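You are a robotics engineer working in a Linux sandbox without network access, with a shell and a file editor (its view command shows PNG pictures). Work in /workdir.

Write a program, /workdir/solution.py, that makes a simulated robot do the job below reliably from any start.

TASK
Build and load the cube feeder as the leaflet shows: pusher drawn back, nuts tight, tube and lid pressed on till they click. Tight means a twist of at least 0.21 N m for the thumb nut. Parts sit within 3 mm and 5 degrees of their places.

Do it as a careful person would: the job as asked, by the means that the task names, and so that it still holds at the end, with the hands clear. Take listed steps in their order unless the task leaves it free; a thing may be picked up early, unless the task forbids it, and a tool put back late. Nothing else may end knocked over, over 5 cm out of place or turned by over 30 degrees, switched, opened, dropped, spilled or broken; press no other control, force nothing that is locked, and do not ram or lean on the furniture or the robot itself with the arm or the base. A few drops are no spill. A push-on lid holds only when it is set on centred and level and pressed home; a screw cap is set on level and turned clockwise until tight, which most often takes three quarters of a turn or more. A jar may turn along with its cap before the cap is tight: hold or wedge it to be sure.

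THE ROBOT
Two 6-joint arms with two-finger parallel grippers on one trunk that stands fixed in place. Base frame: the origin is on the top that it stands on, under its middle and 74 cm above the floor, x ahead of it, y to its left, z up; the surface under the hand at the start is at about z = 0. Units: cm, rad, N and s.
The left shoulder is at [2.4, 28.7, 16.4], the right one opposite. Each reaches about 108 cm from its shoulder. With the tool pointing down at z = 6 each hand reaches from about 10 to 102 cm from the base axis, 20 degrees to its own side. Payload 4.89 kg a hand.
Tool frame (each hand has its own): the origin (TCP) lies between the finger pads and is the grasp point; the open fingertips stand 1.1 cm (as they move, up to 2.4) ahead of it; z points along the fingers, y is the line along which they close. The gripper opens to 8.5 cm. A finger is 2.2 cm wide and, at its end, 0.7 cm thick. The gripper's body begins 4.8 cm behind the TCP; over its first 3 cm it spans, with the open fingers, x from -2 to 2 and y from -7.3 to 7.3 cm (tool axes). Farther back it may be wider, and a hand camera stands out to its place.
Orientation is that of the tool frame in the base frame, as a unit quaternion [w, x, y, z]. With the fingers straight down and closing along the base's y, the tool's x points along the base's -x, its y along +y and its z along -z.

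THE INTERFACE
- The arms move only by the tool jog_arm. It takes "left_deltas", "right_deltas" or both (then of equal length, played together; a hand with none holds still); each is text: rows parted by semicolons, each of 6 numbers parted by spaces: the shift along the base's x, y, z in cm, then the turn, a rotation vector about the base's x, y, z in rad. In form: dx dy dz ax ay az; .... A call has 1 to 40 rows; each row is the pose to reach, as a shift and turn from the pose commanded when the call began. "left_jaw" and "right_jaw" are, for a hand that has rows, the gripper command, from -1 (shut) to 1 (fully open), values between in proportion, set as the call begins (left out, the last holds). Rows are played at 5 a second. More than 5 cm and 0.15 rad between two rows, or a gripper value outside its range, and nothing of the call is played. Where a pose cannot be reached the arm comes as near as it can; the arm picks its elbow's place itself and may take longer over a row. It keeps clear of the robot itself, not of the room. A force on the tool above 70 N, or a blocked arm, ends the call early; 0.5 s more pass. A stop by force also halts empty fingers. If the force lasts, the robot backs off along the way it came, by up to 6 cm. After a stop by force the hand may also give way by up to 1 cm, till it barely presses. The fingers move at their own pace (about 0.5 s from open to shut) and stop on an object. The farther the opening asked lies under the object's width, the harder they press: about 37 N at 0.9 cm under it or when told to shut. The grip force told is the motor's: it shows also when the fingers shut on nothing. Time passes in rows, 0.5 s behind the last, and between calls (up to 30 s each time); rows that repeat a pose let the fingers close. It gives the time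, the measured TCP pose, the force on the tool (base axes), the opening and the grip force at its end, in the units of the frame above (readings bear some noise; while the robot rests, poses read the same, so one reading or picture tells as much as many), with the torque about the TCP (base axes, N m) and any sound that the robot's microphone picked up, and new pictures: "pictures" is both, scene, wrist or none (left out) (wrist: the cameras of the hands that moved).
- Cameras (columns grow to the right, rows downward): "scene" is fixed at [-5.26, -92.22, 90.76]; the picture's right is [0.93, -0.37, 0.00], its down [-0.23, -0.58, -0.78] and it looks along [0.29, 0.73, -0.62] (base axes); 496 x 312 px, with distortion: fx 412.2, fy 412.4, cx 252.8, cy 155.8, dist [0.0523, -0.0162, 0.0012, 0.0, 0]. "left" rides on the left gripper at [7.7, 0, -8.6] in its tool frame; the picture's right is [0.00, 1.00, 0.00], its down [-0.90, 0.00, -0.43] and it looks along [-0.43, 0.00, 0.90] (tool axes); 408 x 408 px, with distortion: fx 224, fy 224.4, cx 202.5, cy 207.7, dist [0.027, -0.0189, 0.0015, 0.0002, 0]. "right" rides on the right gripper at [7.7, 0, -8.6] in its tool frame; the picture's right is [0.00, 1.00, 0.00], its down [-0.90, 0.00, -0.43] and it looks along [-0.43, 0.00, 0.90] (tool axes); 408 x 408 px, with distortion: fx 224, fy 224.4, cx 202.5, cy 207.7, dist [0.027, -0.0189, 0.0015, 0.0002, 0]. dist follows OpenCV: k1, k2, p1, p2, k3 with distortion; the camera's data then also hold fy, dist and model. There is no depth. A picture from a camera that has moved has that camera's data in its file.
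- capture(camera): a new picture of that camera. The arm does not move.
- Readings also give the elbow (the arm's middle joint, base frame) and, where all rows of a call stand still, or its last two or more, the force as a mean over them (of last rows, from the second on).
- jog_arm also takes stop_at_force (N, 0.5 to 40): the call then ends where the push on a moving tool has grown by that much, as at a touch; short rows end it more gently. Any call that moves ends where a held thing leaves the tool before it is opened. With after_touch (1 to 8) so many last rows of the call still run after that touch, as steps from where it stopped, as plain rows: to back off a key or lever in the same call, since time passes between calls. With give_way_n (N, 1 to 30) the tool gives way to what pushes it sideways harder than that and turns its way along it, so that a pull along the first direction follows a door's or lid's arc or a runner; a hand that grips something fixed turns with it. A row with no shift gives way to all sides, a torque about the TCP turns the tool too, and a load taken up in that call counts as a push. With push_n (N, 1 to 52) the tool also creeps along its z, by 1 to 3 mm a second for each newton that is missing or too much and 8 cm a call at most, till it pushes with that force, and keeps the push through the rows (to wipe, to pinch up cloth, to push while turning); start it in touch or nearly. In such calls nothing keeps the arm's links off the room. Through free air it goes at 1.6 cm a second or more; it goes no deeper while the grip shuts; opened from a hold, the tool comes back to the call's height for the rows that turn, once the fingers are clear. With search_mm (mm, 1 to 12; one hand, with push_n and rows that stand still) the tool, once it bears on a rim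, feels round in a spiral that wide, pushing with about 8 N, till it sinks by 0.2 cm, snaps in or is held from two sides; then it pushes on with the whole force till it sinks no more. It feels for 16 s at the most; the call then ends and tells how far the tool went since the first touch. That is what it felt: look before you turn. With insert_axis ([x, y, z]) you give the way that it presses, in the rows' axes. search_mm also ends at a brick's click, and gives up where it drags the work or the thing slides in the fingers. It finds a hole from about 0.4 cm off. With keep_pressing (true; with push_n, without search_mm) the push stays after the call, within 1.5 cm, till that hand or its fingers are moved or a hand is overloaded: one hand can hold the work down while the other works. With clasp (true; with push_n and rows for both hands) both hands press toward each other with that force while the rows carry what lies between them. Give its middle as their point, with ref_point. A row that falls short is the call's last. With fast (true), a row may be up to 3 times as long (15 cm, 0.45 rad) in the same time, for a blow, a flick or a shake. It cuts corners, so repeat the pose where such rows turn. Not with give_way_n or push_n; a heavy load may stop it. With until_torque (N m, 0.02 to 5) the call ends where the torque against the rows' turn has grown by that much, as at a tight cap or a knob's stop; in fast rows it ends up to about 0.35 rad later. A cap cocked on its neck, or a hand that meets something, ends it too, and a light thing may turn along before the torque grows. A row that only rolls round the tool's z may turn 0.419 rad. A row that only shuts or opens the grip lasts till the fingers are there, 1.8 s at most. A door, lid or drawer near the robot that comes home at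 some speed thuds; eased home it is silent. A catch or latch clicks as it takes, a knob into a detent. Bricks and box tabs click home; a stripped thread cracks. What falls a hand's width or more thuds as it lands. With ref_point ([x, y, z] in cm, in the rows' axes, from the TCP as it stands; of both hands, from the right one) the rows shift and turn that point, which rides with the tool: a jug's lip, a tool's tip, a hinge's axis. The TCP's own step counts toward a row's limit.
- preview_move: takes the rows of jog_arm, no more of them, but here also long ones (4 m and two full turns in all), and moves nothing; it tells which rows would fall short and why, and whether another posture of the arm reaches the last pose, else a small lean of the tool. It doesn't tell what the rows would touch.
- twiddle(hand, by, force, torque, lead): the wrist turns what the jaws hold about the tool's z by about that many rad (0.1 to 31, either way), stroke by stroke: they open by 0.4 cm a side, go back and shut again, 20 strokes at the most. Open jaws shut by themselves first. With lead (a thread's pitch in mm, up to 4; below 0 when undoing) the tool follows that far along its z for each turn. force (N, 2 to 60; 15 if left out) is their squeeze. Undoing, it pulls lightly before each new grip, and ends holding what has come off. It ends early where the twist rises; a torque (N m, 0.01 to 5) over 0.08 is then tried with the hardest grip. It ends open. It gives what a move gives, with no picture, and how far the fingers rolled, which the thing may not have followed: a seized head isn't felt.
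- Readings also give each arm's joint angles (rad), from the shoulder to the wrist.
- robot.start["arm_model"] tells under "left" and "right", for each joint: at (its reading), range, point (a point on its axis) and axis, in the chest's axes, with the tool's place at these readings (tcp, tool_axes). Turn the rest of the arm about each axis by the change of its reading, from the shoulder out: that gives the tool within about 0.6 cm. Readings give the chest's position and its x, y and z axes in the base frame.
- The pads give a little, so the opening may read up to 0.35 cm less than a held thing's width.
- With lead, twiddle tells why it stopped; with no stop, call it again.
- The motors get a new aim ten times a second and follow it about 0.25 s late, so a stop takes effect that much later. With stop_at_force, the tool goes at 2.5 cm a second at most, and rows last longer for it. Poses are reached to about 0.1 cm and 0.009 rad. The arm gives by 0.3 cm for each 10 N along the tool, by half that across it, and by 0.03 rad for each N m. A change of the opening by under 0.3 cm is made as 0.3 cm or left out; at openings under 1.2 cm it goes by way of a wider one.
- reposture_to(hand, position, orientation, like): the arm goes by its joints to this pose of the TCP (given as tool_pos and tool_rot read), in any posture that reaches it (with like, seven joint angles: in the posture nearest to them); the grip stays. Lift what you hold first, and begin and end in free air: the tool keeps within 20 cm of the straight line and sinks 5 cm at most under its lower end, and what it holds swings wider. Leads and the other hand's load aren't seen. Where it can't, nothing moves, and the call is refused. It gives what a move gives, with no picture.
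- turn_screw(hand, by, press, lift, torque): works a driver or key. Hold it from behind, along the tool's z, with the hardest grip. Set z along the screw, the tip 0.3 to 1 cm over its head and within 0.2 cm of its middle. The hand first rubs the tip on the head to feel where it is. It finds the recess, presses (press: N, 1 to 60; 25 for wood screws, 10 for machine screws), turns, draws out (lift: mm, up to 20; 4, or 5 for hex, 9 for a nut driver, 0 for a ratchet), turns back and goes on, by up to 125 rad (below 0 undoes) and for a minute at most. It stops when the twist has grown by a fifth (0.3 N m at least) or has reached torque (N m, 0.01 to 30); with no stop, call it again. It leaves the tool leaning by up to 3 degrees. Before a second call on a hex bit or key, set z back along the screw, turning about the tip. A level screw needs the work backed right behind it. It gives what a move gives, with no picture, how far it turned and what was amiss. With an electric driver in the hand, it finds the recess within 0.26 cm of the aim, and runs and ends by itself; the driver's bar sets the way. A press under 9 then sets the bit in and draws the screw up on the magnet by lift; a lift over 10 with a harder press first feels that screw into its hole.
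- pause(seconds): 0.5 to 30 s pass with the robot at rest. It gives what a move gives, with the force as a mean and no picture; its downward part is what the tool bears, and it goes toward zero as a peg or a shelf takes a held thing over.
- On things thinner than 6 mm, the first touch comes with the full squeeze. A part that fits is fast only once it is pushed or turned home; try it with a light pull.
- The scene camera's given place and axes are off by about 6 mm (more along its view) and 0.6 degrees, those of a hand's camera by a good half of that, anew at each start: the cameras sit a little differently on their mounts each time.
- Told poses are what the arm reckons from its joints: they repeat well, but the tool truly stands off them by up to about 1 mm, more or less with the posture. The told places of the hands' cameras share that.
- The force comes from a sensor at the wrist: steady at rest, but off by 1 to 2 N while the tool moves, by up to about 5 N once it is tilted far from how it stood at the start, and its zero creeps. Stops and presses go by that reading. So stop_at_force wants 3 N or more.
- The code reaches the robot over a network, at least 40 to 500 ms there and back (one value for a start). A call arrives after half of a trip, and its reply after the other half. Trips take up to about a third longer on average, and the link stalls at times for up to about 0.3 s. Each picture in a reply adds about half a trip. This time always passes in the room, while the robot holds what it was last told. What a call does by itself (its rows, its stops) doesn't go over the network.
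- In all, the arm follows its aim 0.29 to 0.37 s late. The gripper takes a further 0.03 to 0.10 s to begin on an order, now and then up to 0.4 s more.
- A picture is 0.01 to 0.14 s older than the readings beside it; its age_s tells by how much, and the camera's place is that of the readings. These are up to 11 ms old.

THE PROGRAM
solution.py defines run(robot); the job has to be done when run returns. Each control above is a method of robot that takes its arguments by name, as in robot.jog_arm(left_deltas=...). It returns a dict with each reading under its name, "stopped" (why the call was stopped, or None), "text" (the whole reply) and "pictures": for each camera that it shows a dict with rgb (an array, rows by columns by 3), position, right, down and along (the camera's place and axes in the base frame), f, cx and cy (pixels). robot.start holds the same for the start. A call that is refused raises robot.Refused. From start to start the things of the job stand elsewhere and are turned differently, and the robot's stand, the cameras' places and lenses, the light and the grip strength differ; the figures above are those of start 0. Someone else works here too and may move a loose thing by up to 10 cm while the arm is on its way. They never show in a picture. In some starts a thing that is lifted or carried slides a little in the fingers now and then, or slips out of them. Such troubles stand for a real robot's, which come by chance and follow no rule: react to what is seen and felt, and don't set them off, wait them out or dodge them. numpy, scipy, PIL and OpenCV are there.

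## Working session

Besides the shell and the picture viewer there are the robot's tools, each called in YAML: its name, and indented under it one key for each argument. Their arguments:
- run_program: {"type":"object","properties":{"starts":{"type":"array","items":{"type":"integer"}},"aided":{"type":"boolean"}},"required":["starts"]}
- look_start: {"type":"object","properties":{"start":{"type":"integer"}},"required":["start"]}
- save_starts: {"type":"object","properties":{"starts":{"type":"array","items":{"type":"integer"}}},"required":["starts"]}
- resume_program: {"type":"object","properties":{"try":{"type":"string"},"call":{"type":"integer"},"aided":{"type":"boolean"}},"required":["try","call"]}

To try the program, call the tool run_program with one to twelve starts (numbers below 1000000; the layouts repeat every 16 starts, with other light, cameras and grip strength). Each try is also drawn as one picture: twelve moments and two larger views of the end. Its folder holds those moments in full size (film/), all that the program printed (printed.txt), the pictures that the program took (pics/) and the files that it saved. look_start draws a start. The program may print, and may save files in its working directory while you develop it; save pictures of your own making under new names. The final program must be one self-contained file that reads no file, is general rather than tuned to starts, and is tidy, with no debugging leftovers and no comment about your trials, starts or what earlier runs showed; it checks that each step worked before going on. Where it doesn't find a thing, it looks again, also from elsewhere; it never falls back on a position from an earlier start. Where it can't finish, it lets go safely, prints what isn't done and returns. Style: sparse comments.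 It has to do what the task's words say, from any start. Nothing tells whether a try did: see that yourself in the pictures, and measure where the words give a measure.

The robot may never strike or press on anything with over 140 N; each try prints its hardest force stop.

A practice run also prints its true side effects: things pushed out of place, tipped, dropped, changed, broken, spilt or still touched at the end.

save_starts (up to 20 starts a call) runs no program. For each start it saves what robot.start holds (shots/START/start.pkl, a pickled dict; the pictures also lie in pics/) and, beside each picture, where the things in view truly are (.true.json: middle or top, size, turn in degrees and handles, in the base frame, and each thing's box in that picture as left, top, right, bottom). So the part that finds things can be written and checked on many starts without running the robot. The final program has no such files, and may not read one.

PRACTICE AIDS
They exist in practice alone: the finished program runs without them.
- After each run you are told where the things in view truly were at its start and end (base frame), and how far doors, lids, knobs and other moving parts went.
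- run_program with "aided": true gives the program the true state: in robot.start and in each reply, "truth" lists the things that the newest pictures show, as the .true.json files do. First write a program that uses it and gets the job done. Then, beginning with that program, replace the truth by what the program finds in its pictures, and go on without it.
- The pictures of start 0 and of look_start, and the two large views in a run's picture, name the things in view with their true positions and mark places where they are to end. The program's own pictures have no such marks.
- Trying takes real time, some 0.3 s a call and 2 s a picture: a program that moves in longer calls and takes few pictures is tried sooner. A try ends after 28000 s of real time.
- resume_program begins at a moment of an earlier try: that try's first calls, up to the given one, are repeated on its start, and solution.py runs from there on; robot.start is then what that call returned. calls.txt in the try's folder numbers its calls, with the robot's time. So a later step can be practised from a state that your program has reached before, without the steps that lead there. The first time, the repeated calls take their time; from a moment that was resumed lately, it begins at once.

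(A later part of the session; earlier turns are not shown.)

```bash
cd /workdir/dev; sed -n 1,400p p4_task.py
```

```text
# ---------------------------------------------------------------- the job

ORDER = ("pusher", "bridge", "first nut", "second nut", "tube", "red cube", "yellow cube", "green cube", "lid")
PUSHER_BACK, PUSHER_ENTRY = -3.9, 0.55
LID_DEPTH = 0.8
NUT_WIDTH, RUN_DOWN, NUT_TWIST, LEAST_TWIST = 2.9, 25.0, 0.31, 0.26
CLOSE_UPS = ((-1, 4.5, 15), (-8, -4.5, 15))
LEVEL = (1, 1, 0.001, 1e-4, 1e-4, 0.2)


def note(*words):
    print(*words)


class Hands:
    """Moves the arms about without touching anything."""

    def __init__(self, robot):
        readings = dict(robot.start)
        self.arms = {side: Arm(robot, side, readings) for side in ("left", "right")}
        self.bench = Bench()
        self.parts = self.bench.parts
        self.busy = None

    def outline(self, arm, width):
        points = hand_points(round(width, 1))
        return points if arm.part is None else np.vstack([points, apply(arm.grip, arm.part.shape.hull)])

    def route(self, arm, start, goal, roll, width):
        """Poses from start to goal that climb over whatever lies between. A load is carried low."""
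        points = self.outline(arm, max(arm.width, width or 0))
        far = norm(goal[:2, 3] - start[:2, 3]) > 4 or norm(turn_between(start, goal)) > 0.3
        floor = 0 if not far else 2.7 if arm.part else 7.5
        level = placed(goal, (*goal[:2, 3], start[2, 3]))
        poses = [start] + arm.line(start, level, roll, 3.0)
        ends = np.array([start[2, 3], goal[2, 3]])
        lows = np.full(len(poses), ends.min()) if arm.part else np.linspace(*ends, len(poses))
        heights = []
        for T, z in zip(poses, lows):
            z = max(z, floor - (points @ T[2, :3]).min())
            while z < 40 and self.bench.room(placed(T, (*T[:2, 3], z)), points, arm.part)[1] < 0.5 + 0.7 * far:
                z += 0.7
            heights.append(z)
        heights[0], heights[-1] = max(heights[0], ends[0]), max(heights[-1], ends[1])
        apart = np.abs(np.subtract.outer(range(len(poses)), range(len(poses))))
        heights = (np.array(heights) - 3.0 * np.maximum(apart - 1, 0)).max(1)
        poses = [placed(T, (*T[:2, 3], z)) for T, z in zip(poses, heights)]
        up = arm.line(start, poses[0]) if heights[0] > ends[0] + 0.1 else []
        down = poses[-1:] + arm.line(poses[-1], goal, stride=2.5) if heights[-1] > ends[1] + 0.1 else []
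        return up + poses[0 if up else 1:] + down

    def travel(self, arm, goal, width=None):
        q = arm.solve(goal, 0, 0.05)
        if q is None:
            raise Trouble(f"the {arm.side} arm cannot reach {goal[:3, 3].round(1)}")
        start, roll = arm.tool, arm.roll_sign * (q[-1] - arm.joints[-1])
        path = self.route(arm, start, goal, roll, width)
        if any(arm.solve(T, -0.5, 0.03) is None for T in path[1:-1:2]):
            path = self.detour(arm, goal, width) or path
        arm.follow(path + [goal], width)
        if norm(arm.tool[:3, 3] - goal[:3, 3]) > 0.3 or norm(turn_between(arm.tool, goal)) > 0.02:
            arm.move(goal)
        if norm(arm.tool[:3, 3] - goal[:3, 3]) > 0.5 or norm(turn_between(arm.tool, goal)) > 0.04:
            arm.missed.append(goal)
            raise Trouble(f"the {arm.side} arm fell short of {goal[:3, 3].round(1)}")

    def detour(self, arm, goal, width):
        """A way round, farther out from the arm's foot, with the turning done out there."""
        points = self.outline(arm, max(arm.width, width or 0))
        for distance in (8, 15):
            stops = [arm.tool, arm.tool, goal, goal]
            for k in (1, 2):
                out = stops[k][:2, 3] - arm.points[0][:2]
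                push = np.clip(25 + distance - norm(out), 0, distance)
                stops[k] = shifted(stops[k], (*(out / norm(out) * push), 2))
                while stops[k][2, 3] < 40 and min(self.bench.room(stops[k], points, arm.part)) < 1.5:
                    stops[k] = shifted(stops[k], UP)
            angles = [arm.joints] + [arm.solve(T, 0, 0.05) for T in stops[1:]]
            if all(q is not None for q in angles):
                path = sum((self.route(arm, A, B, arm.roll_sign * (b[-1] - a[-1]), width)
                            for A, B, a, b in zip(stops, stops[1:], angles, angles[1:])), [])
                if all(arm.solve(T, -0.5, 0.03) is not None for T in path[1:-1:2]):
                    note("detour", distance)
                    return path
        note("no detour")
        return None

    def take_turn(self, arm):
        """Gets the other arm out of the way."""
        if self.busy is not arm:
            other = next(other for other in self.arms.values() if other is not arm)
            self.travel(other, other.rest)
            self.busy = arm

    def leaning(self, arm, point, lean):
        """A turn that leans the hand's top away from the arm's foot."""
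        out = np.r_[point[:2] - arm.points[0][:2], 0]
        return pose(turn=lean * np.cross(UP, out / norm(out)))

    def view_poses(self, arm, point, offsets, yaw):
        """Tool poses that put the camera at these offsets from a point, turned as near to yaw as can be reached."""
        points = self.outline(arm, arm.width if arm.part else FULL_OPEN)
        for rise, lean, turn in itertools.product((0, 4, 9), (0, 0.3, 0.55), (0, 0.6, -0.6, 1.3, -1.3, 2.1, -2.1, PI)):
            R = self.leaning(arm, point, lean) @ rot_z(yaw + turn)
            poses = [placed(R @ DOWN, point + apply(R, offset + rise * UP) - apply(R @ DOWN, CAMERA[:3, 3]))
                     for offset in offsets]
            if all(min(self.bench.room(T, points, arm.part)) > 1.0 and arm.solve(T) is not None for T in poses):
                return poses
        raise Trouble(f"the {arm.side} camera cannot get a view of {point.round(1)}")

    def look_at(self, arm, point, offsets, yaw=0.0):
        self.take_turn(arm)
        views = []
        for T in self.view_poses(arm, np.asarray(point, float), np.array(offsets, float), yaw):
            self.travel(arm, T, None if arm.part else FULL_OPEN)
            views.append(arm.look())
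        return views

    def arms_near(self, point, bias=0.0):
        sides = ("left", "right") if point[1] > self.bench.base[1, 3] / 2 + bias else ("right", "left")
        return [self.arms[side] for side in sides]


class Finder(Hands):
    """Keeps track of where things are."""

    def survey(self, x=36.0, height=42.0):
        R, views = rot_y(0.21) @ DOWN, []
        for side, ys in (("left", (24, 4)), ("right", (-36, -16))):
            arm = self.arms[side]
            if arm.tool[2, 3] < 29:
                self.travel(arm, placed(DOWN, (max(arm.tool[0, 3], 38), arm.tool[1, 3], 31)))
            self.take_turn(arm)
            for y in ys:
                self.travel(arm, placed(R, (x, y, height) - apply(R, CAMERA[:3, 3])), FULL_OPEN)
                views.append(arm.look())
        return views

    def sight_base(self, views):
        fits = []
        for T in base_guesses(views):
            near = sorted(views, key=lambda v: norm(v.camera[:2, 3] - T[:2, 3]))[:1]
            blockers = [(shape, T @ inv(self.bench.base) @ place) for shape, place in self.bench.assembly()[1:]]
            T = align(BASE, T, near, (5, 4, 3, 2, 1.5), (3, 3, 0.3, 0.01, 0.01, 1), blockers=blockers)
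            fits.append((support(BASE, T, near, blockers=blockers), T))
        score, T = max(fits, key=lambda f: f[0], default=(0, None))
        note("base seen", [round(f[0], 2) for f in fits])
        if score < 0.5:
            raise Trouble("the feeder base is not in view")
        self.move_base(placed(T, (*T[:2, 3], BOARD_TOP)))

    def move_base(self, T):
        for part in self.parts.values():
            if part.fitted:
                part.pose = T @ inv(self.bench.base) @ part.pose
        self.bench.base = T

    def track_base(self, views, held=(), spread=FLAT):
        """Updates the base's pose; tells whether it is still about where it was."""
        blockers = self.bench.assembly()[1:] + list(held)
        T = align(BASE, self.bench.base, views, (6, 4, 3, 2, 1.5, 1.2), spread, blockers=blockers)
        score = support(BASE, T, views, blockers=blockers)
        note("base", round(score, 2), (T[:3, 3] - self.bench.base[:3, 3]).round(3), round(np.degrees(wrap(yaw_of(T) - yaw_of(self.bench.base))), 2))
        if score > 0.5:
            self.move_base(T)
        return score > 0.5

    def check_base(self, arm, views):
        if not self.track_base(views):
            self.find_base(arm)

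    def find_base(self, arm):
        views = self.look_at(arm, self.bench.base[:3, 3], [(-2, 0, 32)])
        self.sight_base(views)
        views = self.look_at(arm, self.bench.base[:3, 3], [(-1, 4, 28), (-8, -4, 28)])
        if not self.track_base(views, spread=(3, 3, 0.02, 0.01, 0.01, 1)):
            raise Trouble("the feeder base cannot be made out")

    def calibrate_arm(self, arm):
        middle = apply(self.bench.base, (0, 0, 3))
        views = self.look_at(arm, middle, [(-1, 0, 24)])
        for yaw, offset in ((0.0, (-10, 0, 15)), (1.5, (-7, 0, 16)), (-1.5, (-7, 0, 16)), (-2.4, (-4, 0, 17))):
            views += self.look_at(arm, middle, [offset], arm.sign * yaw)
        T = calibrate(arm.eye, BASE, self.bench.base, views, 0.02)
        scores = [support(BASE, T, [view]) for view in views]
        note("calibrated", arm.side, np.round(scores, 2), arm.eye.mount[:3, 3].round(3),
             np.degrees(turn_between(np.eye(4), arm.eye.mount)).round(2), round(arm.eye.zoom, 4),
             T[:3, 3].round(2), np.degrees(turn_between(np.eye(4), T)).round(2))
        if min(scores) < 0.5:
            arm.eye.mount, arm.eye.zoom = np.eye(4), 1.0
            raise Trouble("the views of the base do not agree")
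        arm.calibrated = True
        self.move_base(T)

    def take_stock(self):
        bench = self.bench
        views = self.survey()
        bench.board, bench.leaflet = find_board(views), find_leaflet(views)
        if bench.board is None or bench.leaflet is None:
            raise Trouble("the board or the leaflet is not in view")
        self.sight_base(views)
        for side in ("right", "left"):
            if not self.arms[side].calibrated:
                self.calibrate_arm(self.arms[side])
        bench.board = align(BOARD, find_board(views), views, (4, 3, 2, 1.5), FLAT)
        bench.leaflet = find_leaflet(views)
        note("board", bench.board[:2, 3].round(2), np.degrees(yaw_of(bench.board)).round(1), "leaflet", bench.leaflet[:2, 3].round(1))
        for part in self.parts.values():
            part.pose = None
        for part in self.parts.values():
            self.sight(part, views, 0.55)
        bench.note_clutter(views)

    def blockers_for(self, part):
        """What may hide the part or pass for it."""
        return [(shape, T) for shape, T in self.bench.things(part)
                if shape is not LEAFLET and (shape is not BASE or part.colour == "dark")]

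    def loose_parts(self):
        return [p for p in self.parts.values() if not p.fitted and all(p is not arm.part for arm in self.arms.values())]

    def sight(self, part, views, least, near=None):
        """Takes the best match wherever the part's colour shows in the work area, if it is good enough."""
        shown = self.blockers_for(part)
        spots = [(view, uv, view.point_at(uv, 2.5)) for view in views for uv in blobs(view, part, shown)]
        spots.sort(key=lambda s: norm(s[2] - s[0].camera[:3, 3]))
        done, found = [], []
        for view, uv, point in spots:
            wanted = self.bench.in_work_area(view.point_at(uv, 2 * part.shape.middle[2]))
            if not wanted or any(norm(point - p) < 1.5 for p in done) or (near is not None and norm(point - near) > 16):
                continue
            done.append(point)
            others = sorted((v for v in views if v is not view and v.sees(point)[0]),
                            key=lambda v: norm(v.camera[:3, 3] - point))
            score, T = recognise(part, [view] + others[:1], uv, self.bench.level_at(point), self.bench.bed_gap, shown, 3)
            middle = apply(T, part.shape.middle)
            if self.bench.in_work_area(middle) and self.bench.gap(middle[None], part)[0] > 0:
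                found.append((score - 0.1 * sum(norm(middle - p) < 2 for p in part.false_alarms), T))
        found.sort(key=lambda f: -f[0])
        note("sighted", part.name, [(round(float(s), 2), apply(T, part.shape.middle).round(1).tolist(), round(np.degrees(tilt_of(T)))) for s, T in found[:2]])
        if found and found[0][0] > least:
            part.pose = found[0][1]
            return True
        return False

    def search(self, part):
        """Looks round where the part was last seen, then over the whole bench from several heights."""
        if part.last_seen is not None:
            spot = np.r_[part.last_seen[:2], BOARD_TOP]
            views = self.look_at(self.arms_near(spot)[0], spot, [(-2, 5, 30), (-6, -5, 30)])
            if self.sight(part, views, 0.62, spot):
                return
        for x, height in ((36.0, 42.0), (28.0, 38.0), (42.0, 46.0)):
            if self.sight(part, self.survey(x, height), 0.55):
                return
        raise Trouble(f"the {part.name} is nowhere to be seen")

    def lose(self, part, where=None):
        part.last_seen = part.middle if where is None else where
        part.pose, part.fitted, part.sought = None, False, False

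    def review(self, views):
        """Makes sure that the loose parts in these views are still where they were."""
        for part in self.loose_parts():
            if part.pose is not None:
                share = coverage(part, part.pose, views, self.blockers_for(part), unseen=1.0)
                if share < 0.4:
                    note("doubtful", part.name, round(share, 2))
                    if not self.sight(part, views, 0.62, part.middle) and share < 0.15:
                        self.lose(part)

    def round_up(self, wanted):
        """Looks for the wanted part, and once for any other that is lost, lest the hand run into it."""
        if wanted.pose is None:
            self.search(wanted)
        for part in self.loose_parts():
            if part.pose is None and not part.sought:
                part.sought = True
                with contextlib.suppress(Trouble):
                    self.search(part)

    def overlook(self, arm, part):
        """Looks over the way from the part to the base."""
        views = self.look_at(arm, (2 * part.middle + self.bench.base[:3, 3]) / 3, [(-5, 0, 32)])
        if views[0].sees(apply(self.bench.base, BASE.hull)).mean() > 0.6:
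            self.check_base(arm, views)
        self.review(views)

    def examine(self, arm, part):
        """Measures a loose part from close by."""
        middle, heights = part.middle, apply(part.pose, part.shape.corners)[:, 2]
        views = self.look_at(arm, (*middle[:2], heights.max()), CLOSE_UPS)
        blockers = self.blockers_for(part)
        uv = views[0].project(apply(part.pose, part.shape.centre))[0]
        floor = max(self.bench.level_at(middle), heights.min() - 0.3)
        score, T = recognise(part, views, uv, floor, self.bench.bed_gap, blockers, 6, part.pose)
        note("examined", part.name, arm.side, round(score, 2), apply(T, part.shape.middle).round(2), np.degrees([yaw_of(T), tilt_of(T)]).round(1))
        if score < 0.6:
            part.false_alarms.append(middle)
            self.lose(part)
            raise Trouble(f"the {part.name} is not where it was")
        part.pose = self.steadied(part, T, views, blockers)
        return views

    def steadied(self, part, T, views, blockers=()):
        """A part that is nearly level lies quite level, and as high as what it lies on."""
        if tilt_of(T) > 0.07:
            return T
        level = self.bench.level_at(T[:3, 3])
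        grounded = abs(T[2, 3] - level) < 0.25
        T = placed(rot_z(yaw_of(T)), (*T[:2, 3], level if grounded else T[2, 3]))
        return align(part.shape, T, views, (2, 1.5, 1.2), (3, 3, 0.006 if grounded else 0.3, 1e-4, 1e-4, 1), blockers=blockers)

    def track(self, part, views, held=()):
        """Refines where a fitted part stands, at its known height."""
        blockers = self.bench.assembly(part) + list(held)
        T = align(part.shape, part.pose, views, (3, 2, 1.5, 1.2), LEVEL, blockers=blockers)
        score = support(part.shape, T, views, blockers=blockers)
        note("tracked", part.name, round(score, 2), (T[:3, 3] - part.pose[:3, 3]).round(2), round(np.degrees(wrap(yaw_of(T) - yaw_of(part.pose))), 1))
        if score > 0.45 and norm(T[:3, 3] - part.pose[:3, 3]) < 0.25:
            part.pose = T


class Handler(Finder):
    """Picks parts up and sets them down."""

    def grasp_room(self, part, grasp, T):
        """How freely the open hand comes down to this grasp on the part lying at T; below 0 if it does not."""
        points, tool = hand_points(grasp.opening), T @ grasp.tool
        drop = reach_of(grasp.width) - reach_of(grasp.opening)
        least = 1.0
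        for z in (drop, -1.5, -3.5):
            ground, things = self.bench.room(tool @ pose((0, 0, z)), points, part)
            least = min(least, 3 * (ground - 0.12), things - 0.2)
            if least < 0:
                break
        return least

    @staticmethod
    def reachable(arm, tool):
        return all(arm.solve(tool @ pose((0, 0, z))) is not None for z in (0, -4))

    def pick(self, arm, part, grasp, views):
        """Checks from just above that the part is still there, takes it and lifts it."""
        self.travel(arm, part.pose @ grasp.tool @ pose((0, 0, -3.5)), grasp.opening)
        view = arm.look()
        T = align(part.shape, part.pose, [view], (4, 3, 2), (1, 1, 0.01, 0.01, 0.01, 0.3), held=True)
        there, moved = support(part.shape, T, [view], held=True), norm(apply(T, part.shape.middle) - part.middle)
        note("above", part.name, round(there, 2), (T[:3, 3] - part.pose[:3, 3]).round(2), "lean", round(np.degrees(lean_of(arm.tool))), "depth", grasp.depth, "w", grasp.width)
        if there < 0.4 or moved > 0.35:
            raise Trouble(f"the {part.name} has moved")
        blockers = self.blockers_for(part)
        T = align(part.shape, part.pose, views + [view], (2, 1.5, 1.2), blockers=blockers)
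        part.pose = self.steadied(part, T, views + [view], blockers)
        goal = part.pose @ grasp.tool
        if arm.feel(goal, 6, 0.5) and norm(arm.tool[:3, 3] - goal[:3, 3]) > 0.3:
            raise Trouble(f"the fingers met something beside the {part.name}")
        arm.settle(goal, tolerance=0.07)
        arm.set_width(grasp.width + 0.25)
        arm.set_width(0)
        note("gripped", part.name, arm.width, arm.reading("finger_force"), arm.force)
        if not grasp.width - 0.45 < arm.width < grasp.width + 0.3:
            arm.set_width(max(grasp.opening, arm.width + 0.8))
            raise Trouble(f"the fingers did not close on the {part.name}")
        arm.part, arm.grasp, arm.grip = part, grasp, self.centred(inv(arm.tool) @ part.pose, grasp)
        part.pose = None
        arm.move(shifted(arm.tool, 2.5 * UP), stride=1.0)

    @staticmethod
    def centred(grip, grasp):
        """The pads square and centre the part; only its place between them is kept."""
        error = grip @ grasp.tool
        return pose((error[0, 3], 0, error[2, 3]), (0, turn_between(np.eye(4), error)[1], 0)) @ inv(grasp.tool)

    def check_grip(self, arm, view):
        """Measures how the part sits between the fingers."""
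        part, expected, axes = arm.part, view.tool @ arm.grip, view.tool[:3, :3]
        options = dict(axes=axes, anchor=expected, held=True)
        T = align(part.shape, expected, [view], (8, 6, 4, 3, 2, 1.5), (0.008, 0.05, 0.5, 1e-3, 0.05, 1e-3), **options)
        score, turn = support(part.shape, T, [view], held=True), norm(turn_between(expected, T))
        note("in hand", part.name, round(score, 2), (axes.T @ (apply(T, part.shape.middle) - apply(expected, part.shape.middle))).round(2),
             np.degrees(axes.T @ turn_between(expected, T)).round(1), arm.width)
        if turn < 0.09:
            T = align(part.shape, placed(expected, T[:3, 3]), [view], (2, 1.5, 1.2), (0.004, 0.05, 0.5, 1e-4, 1e-4, 1e-3), **options)
        arm.grip = inv(view.tool) @ T
        depth = arm.grasp.depth - (arm.grip @ arm.grasp.tool)[2, 3]
        if score < 0.4 or turn >= 0.09 or depth < 0.05:
            raise Trouble(f"the {part.name} has slid in the fingers")

    def release(self, arm, rise=4.0):
        part = arm.part
        part.pose, arm.part = arm.tool @ arm.grip, None
        arm.set_width(arm.grasp.opening)
        arm.back_off(rise)

    def free_spots(self, arm, part, near):
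        """Empty places on the board that are easy to reach, best first."""
        grid = np.array([(x, y, BOARD_TOP) for x in np.arange(-9, 9.1, 1.5) for y in np.arange(-24, 24.1, 1.5)])
```

```bash
cd /workdir/dev; sed -n 400,740p p4_task.py; cat dbg.py x1.py lib.py sv.py ed.py thand.py
```

```text
        grid = np.array([(x, y, BOARD_TOP) for x in np.arange(-9, 9.1, 1.5) for y in np.arange(-24, 24.1, 1.5)])
        need = np.hypot(*np.ptp(part.shape.corners, axis=0)[:2]) / 2 if part.shape is not TUBE else 3.5
        scored = []
        for point in apply(self.bench.board, grid):
            if self.bench.off_board(point) < -need - 0.5 and norm(point[:2] - arm.points[0][:2]) > 31:
                around = [point + np.r_[xy, z] for xy in polygon(0, 0, need, 8) for z in (0.6, 2)]
                gap = self.bench.gap(np.array(around + [point + UP]), part).min()
                wide = self.bench.gap(point + np.c_[polygon(0, 0, need + 3, 12), np.full(12, 2.0)], part).min()
                if gap > 1.0:
                    scored.append((gap + wide - 0.12 * norm(point - near), point))
        spots = []
        for _, point in sorted(scored, key=lambda s: -s[0]):
            if all(norm(point - other) > 5 for other in spots):
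                spots.append(point)
        return spots[:5]

    def landing(self, arm, part, grasp, R, spots, tool):
        """A pose on a free spot, lying as R, to which this grasp can bring the part."""
        yaws = sorted(spins(12), key=lambda S: norm(turn_between(tool, S @ R @ grasp.tool)))
        for spot, S in itertools.product(spots, yaws):
            T = rest_at(part.shape, S @ R, spot, BOARD_TOP)
            if self.grasp_room(part, grasp, T) > 0 and self.reachable(arm, T @ grasp.tool):
                return T
        return None

    def moving_plan(self, arm, part):
        """A grasp, and a place where it leaves the part upright or at least nearer to it."""
        upright = [S for S in part.symmetries if part.shape is CUBE] or [np.eye(4)]
        sides = [] if tilt_of(part.pose) < 2 else [rot_x(PI / 2), rot_x(-PI / 2), rot_y(PI / 2), rot_y(-PI / 2)]
        spots, options = self.free_spots(arm, part, part.middle), []
        for grasp in handling_grasps(part, 1.25):
            lean = lean_of(part.pose @ grasp.tool)
            for extra, R in [(0, max(upright, key=lambda S: tilt_of(S @ grasp.tool)))] + [(3, R) for R in sides]:
                end_lean = lean_of(R @ grasp.tool)
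                if end_lean < 1.25:
                    options.append((extra + lean ** 2 + end_lean ** 2 - 0.6 * min(grasp.depth, 0.8) - 0.4 * grasp.play, grasp, R))
        tried = 0
        for cost, grasp, R in sorted(options, key=lambda o: o[0]):
            tool = part.pose @ grasp.tool
            low = apply(rest_at(part.shape, R, (0, 0), 0) @ grasp.tool, hand_points(grasp.opening))[:, 2].min()
            if low > 0.2 and self.grasp_room(part, grasp, part.pose) > 0 and self.reachable(arm, tool):
                T = self.landing(arm, part, grasp, R, spots, tool)
                tried += 1
                if T is not None:
                    return grasp, T
                if tried > 6:
                    break
        return None

    def set_down(self, arm, T):
        goal = T @ inv(arm.grip)
        self.travel(arm, shifted(goal, 1.5 * UP))
        arm.feel(shifted(goal, -0.4 * UP), 3.5, 0.25)
        note("set down", arm.part.name, (arm.tool[:3, 3] - goal[:3, 3]).round(2))
        self.release(arm)

    def put_aside(self, arm):
        part = arm.part
        R = arm.tool @ arm.grip
        R = placed(R if tilt_of(R) > 0.5 else rot_z(yaw_of(R)), np.zeros(3))
        T = self.landing(arm, part, arm.grasp, R, self.free_spots(arm, part, arm.tool[:3, 3]), arm.tool)
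        if T is None:
            raise Trouble(f"there is no room to put the {part.name} down")
        self.set_down(arm, T)


class Builder(Handler):
    """Puts each part in its place."""

    def home_of(self, part):
        chute = self.bench.base @ pose((CHUTE_X, 0, 0))
        if part.shape is PUSHER:
            return self.bench.base @ pose((PUSHER_BACK, 0, FLOOR))
        if part.shape is BRIDGE:
            return chute @ pose((0, 0, BLOCK_TOP))
        if part.shape is NUT:
            return chute @ pose((0, STUD_Y if part.name == "first nut" else -STUD_Y, DECK))
        if part.shape is TUBE:
            return self.parts["bridge"].pose @ pose((0, 0, DECK - BLOCK_TOP))
        if part.shape is LID:
            return self.parts["tube"].pose @ pose((0, 0, TUBE_HEIGHT - LID_DEPTH))
        return chute @ pose((0, 0, FLOOR + CUBE_SIZE * (ORDER.index(part.name) - ORDER.index("red cube"))))

    def place_of(self, part):
        """Where the hand brings the part, and how far above that it first comes near other parts."""
        if part.shape is PUSHER:
            return self.home_of(part) @ pose((PUSHER_ENTRY, 0, 0)), BLOCK_TOP - FLOOR
        if part.shape is CUBE:
            return self.parts["tube"].pose @ pose((0, 0, TUBE_HEIGHT - 1.3)), 1.3
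        entries = {BRIDGE: STUD_TOP - BLOCK_TOP, NUT: STUD_TOP - DECK, TUBE: SOCKET_TOP - DECK, LID: LID_DEPTH}
        return self.home_of(part), entries[part.shape]

    def fitting_plan(self, arm, part):
        """The best grasp that both takes the part where it lies and puts it in its place."""
        if tilt_of(part.pose) > 0.07:
            return None
        place, options = self.place_of(part)[0], []
        for grasp in fitting_grasps(part):
            tool = part.pose @ grasp.tool
            room = self.grasp_room(part, grasp, part.pose)
            if room > 0:
                options.append((room + 0.6 * grasp.play + 0.15 * np.cos(yaw_of(tool @ DOWN)), grasp, tool))
        for _, grasp, tool in sorted(options, key=lambda o: -o[0]):
            if not self.reachable(arm, tool):
                continue
            ends = []
            for S in (S for S in part.symmetries if S[2, 2] > 0.9):
                end = place @ S @ grasp.tool
                q = arm.solve(end)
                if q is not None and self.bench.gap(apply(shifted(end, UP), HAND_BODY), part).min() > 1:
                    ends.append((arm.roll_sign * q[-1] if part.shape is NUT else abs(yaw_of(end @ DOWN)), S, end))
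            if part.shape is NUT and len(ends) < 10:
                return None
            if ends:
                return grasp, min(ends, key=lambda e: e[0])[1]
        return None

    def arm_for(self, part):
        arms = self.arms_near(part.middle, -6 if part.shape in (PUSHER, BRIDGE, NUT) else 6)
        for plan in (self.fitting_plan, self.moving_plan):
            for arm in arms:
                if plan(arm, part):
                    return arm
        return arms[0]

    def fetch(self, part):
        """Takes the part up as it is to be fitted, after setting it straight if need be."""
        self.round_up(part)
        self.overlook(self.arm_for(part), part)
        self.round_up(part)
        for _ in range(5):
            arm = self.arm_for(part)
            views = self.examine(arm, part)
            plan = self.fitting_plan(arm, part)
            if plan:
                self.pick(arm, part, plan[0], views)
                return arm, plan[1]
            plan = self.moving_plan(arm, part)
            if plan:
                self.pick(arm, part, plan[0], views)
                self.set_down(arm, plan[1])
        raise Trouble(f"the {part.name} lies where it cannot be taken")

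    def line_up(self, arm, symmetry):
        """Brings the held part to just above its place, by a picture that shows both."""
        part = arm.part
        for _ in range(2):
            place, entry = self.place_of(part)
            self.travel(arm, shifted(place @ symmetry, (entry + 1.3) * UP) @ inv(arm.grip))
            view = arm.look()
            self.check_grip(arm, view)
            held = [(part.shape, view.tool @ arm.grip)]
            if self.track_base([view], held):
                break
            self.find_base(arm)
        else:
            raise Trouble("the feeder base is not where it was")
        if part.shape in (TUBE, CUBE, LID):
            self.track(self.parts["bridge" if part.shape is TUBE else "tube"], [view], held)
        place, entry = self.place_of(part)
        goal = place @ symmetry @ inv(arm.grip)
        arm.settle(shifted(goal, (entry + 0.45) * UP), arm.grip[:3, 3])
        return goal

    def slide_in(self, arm, goal, force, slack):
        """Lowers the held part into its place, feeling for the way in if it catches."""
        arm.feel(shifted(goal, -0.3 * UP), 4, 0.25)
        note("lowered", (arm.tool[:3, 3] - goal[:3, 3]).round(2), arm.force)
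        for options in ({}, {"search_mm": 3}):
            if arm.tool[2, 3] > goal[2, 3] + slack:
                arm.press(force, **options)
                note("pressed", options, (arm.tool[:3, 3] - goal[:3, 3]).round(2), arm.force)
        if arm.tool[2, 3] > goal[2, 3] + slack or not arm.holding:
            raise Trouble(f"the {arm.part.name} did not go in")

    def seat_pusher(self, arm, goal):
        self.slide_in(arm, goal, 6, 0.3)
        arm.move(shifted(arm.tool, 0.07 * UP))
        arm.feel(shifted(arm.tool, -(PUSHER_ENTRY + 0.35) * self.bench.base[:3, 0]), 3, 0.12)
        note("drawn back", apply(inv(self.bench.base), (arm.tool @ arm.grip)[:3, 3]).round(2), arm.force)

    def seat_bridge(self, arm, goal):
        self.slide_in(arm, goal, 9, 0.3)

    def seat_nut(self, arm, goal):
        self.slide_in(arm, shifted(goal, 0.65 * UP), 5, 0.3)
        arm.roll(arm.roll_left(), push_n=3)
        note("started", (arm.tool[:3, 3] - goal[:3, 3]).round(2), arm.force)

    def snap_in(self, arm, goal):
        arm.heard = ""
        self.slide_in(arm, goal, 9, 0.55)
        for force in (27, 34, 42):
            arm.press(force, 1.6)
            note("pressed home", (arm.tool[:3, 3] - goal[:3, 3]).round(2), arm.force)
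            if "snap" in arm.heard or "click" in arm.heard:
                arm.back_off(0.02 * max(arm.force[2], 0))
                return
        raise Trouble(f"the {arm.part.name} did not click")

    def seat_cube(self, arm, goal):
        if arm.feel(goal, 4, 0.25) and arm.tool[2, 3] > goal[2, 3] + 0.4:
            self.slide_in(arm, goal, 6, 0.4)

    def over_nut(self, part, turn, tips):
        """The tool on the nut's axis, its fingertips at this height over the base's foot."""
        return shifted(self.home_of(part) @ rot_z(turn) @ DOWN, (tips - DECK + reach_of(NUT_WIDTH)) * UP)

    def run_down(self, arm, part):
        """Spins the nut with a light grip, the fingertips above the socket, till it bears."""
        point = self.over_nut(part, 0, SOCKET_TOP + 0.18)[:3, 3]
        if norm(arm.tool[:3, 3] - point) > 0.6:
            self.travel(arm, placed(DOWN, point + 2 * UP), 4.4)
            arm.move(placed(DOWN, point), stride=0.6)
        stroke, turned = 5.75, 0.0
        for _ in range(10):
            arm.roll(min(arm.roll_left() - stroke, 0), width=4.0)
            left = arm.roll_left()
            stopped = arm.roll(stroke, point - arm.tool[:3, 3], NUT_WIDTH - 0.4, until_torque=0.12)["stopped"]
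            turned += left - arm.roll_left()
            note("stroke", (arm.tool[:3, 3] - point).round(2), arm.force, round(arm.twist, 2), arm.width, round(left - arm.roll_left(), 1), round(turned, 1))
            if abs(arm.width - NUT_WIDTH) > 0.25:
                arm.set_width(4.4)
                self.lose(part)
                raise Trouble(f"the {part.name} is not on its stud")
            if stopped and (turned > RUN_DOWN or left - arm.roll_left() < 1.5):
                return

    def wrench(self, arm, part):
        """Turns the nut in small steps with a deep, hard grip beside the socket; gives the twist that it bore."""
        starts = [self.over_nut(part, side * PI / 2 + 0.2, DECK + 0.65) for side in (1, -1)]
        starts = [(arm.solve(T, 0, 0.6), T) for T in starts]
        starts = [(abs(q[-1] - arm.joints[-1]), T) for q, T in starts if q is not None]
        if not starts:
            raise Trouble(f"the {part.name} is out of reach")
        start, best = min(starts, key=lambda s: s[0])[1], 0.0
        arm.set_width(NUT_WIDTH + 0.8)
        arm.roll(arm.roll_sign * (arm.inverse(start)[-1] - arm.joints[-1]), 0.3 * UP, NUT_WIDTH + 0.8)
        for stroke in range(4):
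            arm.settle(shifted(start, (0.6 if stroke == 0 else 0) * UP), tolerance=0.06)
            if stroke == 0 and arm.feel(start, 5, 0.25) and arm.tool[2, 3] > start[2, 3] + 0.2:
                raise Trouble(f"the fingers met something beside the {part.name}")
            zero, twists = arm.steady_twist(), []
            arm.set_width(0)
            while len(twists) < 6 and max(twists, default=0) < NUT_TWIST:
                arm.play([np.r_[0, 0, 0, 0.075 * arm.tool[:3, 2]]] * 2)
                twists.append(arm.twist - zero)
            best = max(best, *twists)
            note("wrenched", round(zero, 2), np.round(twists, 2), arm.force, arm.width)
            arm.set_width(NUT_WIDTH + 0.8)
            if not 0.07 < best < NUT_TWIST:
                break
        arm.move(shifted(arm.tool, 0.6 * UP))
        return best

    def tighten(self, arm, part):
        self.take_turn(arm)
        for _ in range(3):
            self.run_down(arm, part)
            if self.wrench(arm, part) > LEAST_TWIST:
                return
        raise Trouble(f"the {part.name} does not come tight")

    def confirm(self, arm, part):
        """Sees whether the part sits in its place."""
        top = apply(self.home_of(part), part.shape.corners).max(0)[2]
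        if part.shape is CUBE:
            views = self.look_at(arm, apply(self.parts["tube"].pose, (0, 0, TUBE_HEIGHT)), [(0, 2.2, 14), (0, -2.2, 14)])
        else:
            views = self.look_at(arm, (*part.middle[:2], top), CLOSE_UPS)
        if not self.track_base(views):
            self.find_base(arm)
            raise Trouble("the feeder base is not where it was")
        home, blockers = self.home_of(part), self.bench.assembly(part)
        if part.shape is CUBE:
            face = views[0].draw([box(-1, 1, -1, 1, CUBE_SIZE - 0.01, CUBE_SIZE)], home) > 0
            share = views[0].masks[part.colour][face].mean()
            fits = [align(CUBE, shifted(home, z * UP), views, (3, 2, 1.5, 1.2), (0.1, 0.1, 0.3, 0.01, 0.01, 0.1), blockers=blockers)
                    for z in (0, 1.2, 2.3, 3.5)]
            note("confirm", part.name, round(share, 2), np.round([(support(CUBE, T, views, blockers=blockers), T[2, 3] - home[2, 3]) for T in fits], 2).tolist())
            if share < 0.15:
                self.lose(part)
                raise Trouble(f"the {part.name} is not in the tube")
            return
        T = align(part.shape, home, views, (6, 5, 4, 3, 2, 1.5, 1.2), (1, 1, 0.5, 0.05, 0.05, 0.3), blockers=blockers)
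        score, error = support(part.shape, T, views, blockers=blockers), inv(home) @ T
        turn = tilt_of(error) if part.shape is NUT else norm(turn_between(home, T))
        note("confirm", part.name, round(score, 2), error[:3, 3].round(2), np.degrees([tilt_of(error), yaw_of(error)]).round(1))
        if score < 0.45 or norm(error[:2, 3]) > 0.28 or abs(error[2, 3]) > 0.35 or turn > 0.08:
            self.lose(part)
            if score > 0.6:
                part.pose = T
            raise Trouble(f"the {part.name} does not sit in its place")
        self.track(part, views)

    def fit(self, part):
        if not part.fitted:
            arm, symmetry = self.fetch(part)
            {PUSHER: self.seat_pusher, BRIDGE: self.seat_bridge, NUT: self.seat_nut, TUBE: self.snap_in,
             CUBE: self.seat_cube, LID: self.snap_in}[part.shape](arm, self.line_up(arm, symmetry))
            part.pose, part.fitted, arm.part = self.home_of(part), True, None
            if part.shape is not NUT:
                arm.set_width(arm.grasp.opening)
                arm.back_off(4)
        if part.shape is NUT:
            self.tighten(self.busy, part)
            self.busy.back_off(3)
        self.confirm(self.busy, part)

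    def recover(self):
        """Gets the hand free and empty after a step went wrong."""
        arm = self.busy
        if arm is None:
            return
        if arm.part is not None:
            arm.set_width(0)
            if not arm.holding:
                self.lose(arm.part, arm.tool[:3, 3])
                arm.part = None
        if arm.tool[2, 3] < 25:
            arm.back_off(4)
        if arm.part is not None:
            self.put_aside(arm)

    def attempt(self, step, *arguments, tries=7):
        for _ in range(tries):
            try:
                self.recover() if _ else None
                return step(*arguments)
            except Trouble as trouble:
                note("TROUBLE", trouble)
                last = trouble
        raise last

    def build(self):
        self.attempt(self.take_stock, tries=3)
        for name in ORDER:
            self.attempt(self.fit, self.parts[name])
        self.travel(self.busy, self.busy.rest)


# ==== dev hooks
import pickle as _pk, time as _time
_LOG=[]; _SEEN=[]
_old_look=Arm.look
def _look(self):
    v=_old_look(self); _LOG.append(v); v.n=len(_LOG)-1
    _pk.dump((self.side,self.readings['pictures'][self.side],v.tool,v.width,self.eye.mount,self.eye.zoom,self.eye.tint),open('v%03d.pkl'%v.n,'wb'))
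    return v
Arm.look=_look
_NC=[0]; _T=[0]
_old_call=Arm.call
def _call(self,control,**a):
    r=_old_call(self,control,**a); _NC[0]+=1; _T[0]=r.get('time',_T[0])
    extra={k:v for k,v in r.items() if not k.startswith(('left_','right_','chest','left ','right ','stopped')) and k not in('text','pictures','truth','time','taken')}
    st=r.get('stopped') or ''
    if 'changed by as much as was asked' in st: st=''
    if st or extra: note('   >',control,st[:160],extra or '',self.tool[:3,3].round(2),self.force)
    return r
Arm.call=_call
np.set_printoptions(suppress=True)
def note(*w):
    with open('log.txt','a') as f: print('[c%d v%d %ds]'%(_NC[0],len(_LOG)-1,_T[0]),*w,file=f)
    if w[0] in('TROUBLE','GAVE UP') and not(w[0]=='TROUBLE' and _SEEN.count(str(w[1])[:30])>1 or _SEEN.append(str(w[1])[:30])): print('[c%d]'%_NC[0],*[str(x)[:110] for x in w[1:]])
_old_support=support
def support(shape,T,views,**o):
    s=_old_support(shape,T,views,**o)
    if len(views)<=2 and views[0].camera[2,3]<38 and shape in _SH:
        with open('fits.pkl','ab') as f: _pk.dump((_SH[shape],T,[v.n for v in views],s),f)
    return s
_SH={BASE:'BASE',CUBE:'CUBE',PUSHER:'PUSHER',BRIDGE:'BRIDGE',NUT:'NUT',TUBE:'TUBE',LID:'LID'}
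def _enc(k,v): return v.name if isinstance(v,Part) else v.__dict__ if k in('eye','grasp') and v is not None else v
def save_state(b,name,extra=None):
    st=dict(bench={k:getattr(b.bench,k) for k in('board','leaflet','base','clutter')},parts={n:{k:v for k,v in p.__dict__.items() if k not in('shape','rests','symmetries')} for n,p in b.parts.items()},
      arms={s:{k:_enc(k,v) for k,v in a.__dict__.items() if k not in('robot','readings')} for s,a in b.arms.items()},busy=b.busy.side,extra=extra)
    _pk.dump(st,open('c%d.state'%_NC[0],'wb'))
def load_state(robot,path):
    st=_pk.load(open(path,'rb')); b=Builder.__new__(Builder); b.bench=Bench(); b.parts=b.bench.parts; b.bench.__dict__.update(st['bench']); b.arms={}; rd=dict(robot.start)
    for n,d in st['parts'].items(): b.parts[n].__dict__.update(d)
    for s,d in st['arms'].items():
        a=Arm.__new__(Arm); a.__dict__.update(d); a.robot,a.readings=robot,rd; a.eye=Eye(); a.eye.__dict__.update(d['eye']); a.part=b.parts.get(d['part']); b.arms[s]=a
        if d['grasp']: a.grasp=Grasp.__new__(Grasp); a.grasp.__dict__.update(d['grasp'])
    b.busy=b.arms[st['busy']]; b.extra=st['extra']; return b
def _wrap(cls,name):
    old=getattr(cls,name)
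    def f(self,*a,**k):
        if self.busy is not None and self.bench.base is not None: save_state(self,name,[x for x in a if isinstance(x,np.ndarray)])
        return old(self,*a,**k)
    setattr(cls,name,f)
for _n in('fit','seat_nut','snap_in','seat_cube','seat_bridge','seat_pusher','recover','line_up','wrench','confirm'): _wrap(Builder,_n)
def run(robot):
    try: Builder(robot).build()
    except Trouble as t: note('GAVE UP',t)
import sys,pickle,glob,os
exec(open('/workdir/dev/p1_geometry.py').read()); exec(open('/workdir/dev/p2_vision.py').read()); exec(open('/workdir/dev/p3_motion.py').read())
def loadv(run,n):
    side,pic,tool,width,mount,zoom,tint=pickle.load(open(f'{run}/v{n:03d}.pkl','rb'))
    e=Eye(); e.mount,e.zoom,e.tint=mount,zoom,tint
    v=View(pic,tool,width,e); v.rgb=np.asarray(pic['rgb']); v.side=side; return v
def fits(run):
    out=[]
    try:
        with open(f'{run}/fits.pkl','rb') as f:
            while True: out.append(pickle.load(f))
    except (EOFError,FileNotFoundError): pass
    return out
def overlay(v,items,S=3,crop=None,held=True):
    im=cv2.resize(v.rgb,None,fx=S,fy=S,interpolation=cv2.INTER_CUBIC).copy()
    cols=[(255,0,255),(0,255,0),(255,255,0),(0,255,255),(255,0,0)]
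    for k,(sh,T) in enumerate(items):
        X,uv,n=visible_edges(v,sh,T,[],held)
        for p in uv: cv2.circle(im,tuple(np.round((p+.5)*S-.5).astype(int)),1,cols[k%5],-1)
    if crop: im=im[crop[1]*S:crop[3]*S,crop[0]*S:crop[2]*S]
    return im
def save(ims,cols=2,path='/workdir/m.png'):
    h=max(i.shape[0] for i in ims); w=max(i.shape[1] for i in ims); rows=(len(ims)+cols-1)//cols
    o=np.zeros((rows*h,cols*w,3),np.uint8)
    for k,i in enumerate(ims): o[k//cols*h:k//cols*h+i.shape[0],k%cols*w:k%cols*w+i.shape[1]]=i
    cv2.imwrite(path,o[...,::-1])
def rundir(a):
    return a if os.path.isdir(a) else sorted(glob.glob(f'/workdir/runs/{a}*'))[0]
# sv.py run scale cols [crop=x0,y0,x1,y1] [raw] n n n : show views with last fits
from lib import *
run=rundir(sys.argv[1]); S=float(sys.argv[2]); cols=int(sys.argv[3]); F=fits(run); crop=None; raw=False; ims=[]
for a in sys.argv[4:]:
    if a.startswith('crop='): crop=list(map(int,a[5:].split(','))); continue
    if a=='raw': raw=True; continue
    if a=='fit': raw=False; continue
    n=int(a); v=loadv(run,n); best={}
    for name,T,vs,s in F:
        if n in vs and (name not in best or s>best[name][0] or len(vs)==1): best[name]=(s,T)
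    S=int(S) if S==int(S) else S
    im=overlay(v,[] if raw else [(globals()[k],T) for k,(s,T) in best.items()],S,crop)
    cv2.putText(im,a,(4,16),0,.6,(255,255,255),2); ims.append(im)
save(ims,cols)
def sub(path,old,new,cnt=1):
    s=open(path).read(); assert s.count(old)>=1,(path,old[:60]); open(path,'w').write(s.replace(old,new) if cnt==0 else s.replace(old,new,cnt))
def between(path,a,b,new):
    s=open(path).read(); i=s.index(a); j=s.index(b,i) if b else len(s); open(path,'w').write(s[:i]+new+s[j:])
P1,P2,P3,P4='p1_geometry.py','p2_vision.py','p3_motion.py','p4_task.py'
from lib import *
np.set_printoptions(suppress=True,linewidth=200)
r=rundir('019_start3'); ims=[]
for n,c in ((18,43),(23,71)):
    st=pickle.load(open([f for f in glob.glob(r+'/c*.state') if int(f.split('/c')[-1][:-6])==c][0],'rb'))
    a=st['arms'][st['busy']]; grip=a['grip']; v=loadv(r,n); ax=v.tool[:3,:3]; res=[]
    for pitch in range(-40,41,8):
        for x in (-.7,0,.7):
            for z in (0,.7,1.4):
                E=v.tool@pose((x,0,z+1.8),(0,np.radians(pitch),0))@pose((0,0,-1.8))@grip
                T=align(PUSHER,E,[v],(8,6,4,3,2,1.5),(1,0.02,1,1e-3,0.3,1e-3),axes=ax,anchor=E,held=True)
                res.append((support(PUSHER,T,[v],held=True),T))
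    res.sort(key=lambda r:-r[0])
    for s,T in res[:3]:
        D=inv(v.tool)@T@inv(grip); print(n,round(s,2),'pad point moves',(apply(D,(0,0,1.8))-(0,0,1.8)).round(2),np.degrees(turn_between(np.eye(4),D)).round(1))
    ims.append(overlay(v,[(PUSHER,res[0][1])],2,(100,120,300,340)))
save(ims,2)
```

```bash
cd /workdir; ls runs | tail -12; cat runs/019_start3/log.txt | cut -c1-220 | sed -n 1,200p
```

```text
015_start0
015_start10
016_start0
017_start0
018_start1
018_start3
018_start4
018_start7
019_start11
019_start3
019_start4
019_start8
[c10 v3 18s] base seen [0.85, 0.85, 0.61, 0.61]
[c20 v8 39s] calibrated right [0.78 0.71 0.69 0.65 0.73] [ 0.376 -0.293  0.15 ] [-0.2   0.36 -0.54] 1.0002 [42.05  2.43  1.2 ] [ -0.25   0.14 178.09]
[c31 v13 66s] calibrated left [0.82 0.75 0.74 0.78 0.73] [-0.365  0.324  0.187] [-0.01  0.11 -0.15] 1.0 [42.05  2.54  1.2 ] [ -0.23  -0.05 178.05]
[c31 v13 66s] board [37.08 -4.96] 0.0 leaflet [53.7 -5.6]
[c31 v13 66s] sighted pusher [(0.64, [28.4, 2.5, 3.3], 9), (0.31, [34.7, -24.2, 4.6], 84)]
[c31 v13 66s] sighted bridge [(0.84, [24.0, 22.7, 1.8], 22)]
[c31 v13 66s] sighted tube [(0.69, [34.6, -23.4, 4.5], 1), (0.61, [34.4, -23.7, 4.7], 5)]
[c31 v13 66s] sighted lid [(0.71, [23.2, -29.2, 2.2], 21), (0.47, [24.4, -28.2, 2.2], 158)]
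[c31 v13 66s] sighted first nut [(0.89, [38.6, 14.8, 1.9], 7), (0.79, [43.9, 24.3, 1.2], 24)]
[c31 v13 66s] sighted second nut [(0.79, [43.9, 24.3, 1.2], 24), (0.43, [13.2, -41.1, 1.4], 56)]
[c31 v13 66s] sighted red cube [(0.83, [40.4, -35.8, 1.2], 2), (0.45, [29.8, 33.0, 1.2], 15)]
[c31 v13 66s] sighted yellow cube [(0.75, [52.0, -22.1, 1.4], 3), (0.43, [26.5, 32.9, 1.4], 25)]
[c31 v13 66s] sighted green cube [(0.79, [30.5, -33.0, 2.4], 1), (0.23, [44.3, 33.3, 1.1], 33)]
[c33 v14 93s] base 0.85 [ 0.031  0.024 -0.   ] -0.04
[c37 v16 99s] examined pusher left 0.88 [28.42  2.47  3.64] [87.   0.7]
[c39 v17 105s] above pusher 0.89 [-0.02  0.04 -0.  ] lean 0 depth 1.0 w 2.8
[c42 v17 110s] gripped pusher 2.8 35.7 [ 0.6 -0.3  1.8]
[c46 v18 122s] in hand pusher 0.47 [-0.   -0.02  0.07] [ 0.   0.5 -0. ] 2.8
[c46 v18 122s] base 0.72 [-0.036 -0.075 -0.   ] 0.3
[c50 v18 129s] lowered [ 0.04 -0.04  0.93] [ 0.8 -0.2  0.5]
[c51 v18 131s] pressed {} [ 0.05 -0.04  0.89] [ 1.5 -2.7  6.6]
[c52 v18 143s]    > jog_arm stopped in row 5 (left hand): it sank and bears again, or is held from two sides; the commanded pose is now the measured one {'the left tool went since the first touch': [0.21, -0.14, -0.46]} 
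[c52 v18 143s] pressed {'search_mm': 3} [ 0.26 -0.17  0.43] [ 0.9 -0.4  1.2]
[c52 v18 143s] TROUBLE the pusher did not go in
[c56 v18 151s] set down pusher [0.05 0.07 0.4 ]
[c61 v19 164s] base 0.78 [ 0.013 -0.041 -0.   ] -1.19
[c65 v21 170s] examined pusher right 0.82 [ 44.51 -13.89   3.7 ] [178.6   0.9]
[c67 v22 173s] above pusher 0.77 [ 0.01  0.01 -0.01] lean 0 depth 1.0 w 2.8
[c70 v22 179s] gripped pusher 2.83 35.6 [0.2 0.5 0.8]
[c73 v23 183s] in hand pusher 0.52 [0.   0.14 0.12] [-0.  -0.2 -0. ] 2.8
[c73 v23 183s] base 0.71 [ 0.037  0.037 -0.001] 0.05
[c80 v23 191s] lowered [0.03 0.04 3.13] [ 0.1  4.7 -1.9]
[c81 v23 193s] pressed {} [0.05 0.01 2.72] [1.5 9.5 2.7]
[c82 v23 197s]    > jog_arm stopped in row 5 (right hand): it sank and bears again, or is held from two sides; the commanded pose is now the measured one {'the right tool went since the first touch': [0.06, 0.33, -0.18]}
[c82 v23 197s] pressed {'search_mm': 3} [0.11 0.36 2.47] [ 0.5 -0.6  1.1]
[c82 v23 197s] TROUBLE the pusher did not go in
[c86 v23 203s] TROUBLE the right arm fell short of [ 47.  -14.1   6.7]
[c90 v23 209s] TROUBLE the right arm fell short of [ 46.8 -12.9   6.7]
[c94 v23 215s] TROUBLE the right arm fell short of [ 45.9 -12.    6.7]
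[c98 v23 221s] TROUBLE the right arm fell short of [ 44.8 -11.6   6.7]
[c102 v23 227s] TROUBLE the right arm fell short of [ 43.6 -11.8   6.7]
[c102 v23 227s] GAVE UP the right arm fell short of [ 43.6 -11.8   6.7]
```

```bash
cd /workdir/dev; python3 sv.py 019_start3 2 2 raw 17 18 22 23; sed -n 30,80p ../runs/019_start3/calls.txt | cut -c1-200
```

```text
30 66.1 s jog_arm
31 66.4 s capture
32 93.8 s jog_arm
33 94.0 s capture
34 97.3 s jog_arm
35 97.5 s capture
36 99.5 s jog_arm
37 99.8 s capture
38 105.1 s jog_arm
39 105.4 s capture
40 108.1 s jog_arm
41 109.5 s jog_arm
42 110.9 s jog_arm
43 112.4 s jog_arm
44 121.6 s jog_arm
45 122.8 s jog_arm
46 123.1 s capture
47 124.3 s jog_arm
48 125.4 s jog_arm
49 126.4 s jog_arm
50 129.5 s jog_arm
51 131.3 s jog_arm
52 143.4 s jog_arm
53 144.6 s jog_arm
54 146.1 s jog_arm
55 149.2 s jog_arm
56 151.2 s jog_arm
57 152.7 s jog_arm
58 154.1 s jog_arm
59 160.5 s jog_arm
60 164.8 s jog_arm
61 165.1 s capture
62 167.9 s jog_arm
63 168.2 s capture
64 170.2 s jog_arm
65 170.4 s capture
66 173.3 s jog_arm
67 173.5 s capture
68 176.2 s jog_arm
69 177.6 s jog_arm
70 179.1 s jog_arm
71 180.5 s jog_arm
72 183.2 s jog_arm
73 183.4 s capture
74 184.7 s jog_arm
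75 185.8 s jog_arm
76 186.8 s jog_arm
77 187.9 s jog_arm
78 188.9 s jog_arm
79 189.9 s jog_arm
80 191.2 s jog_arm
```

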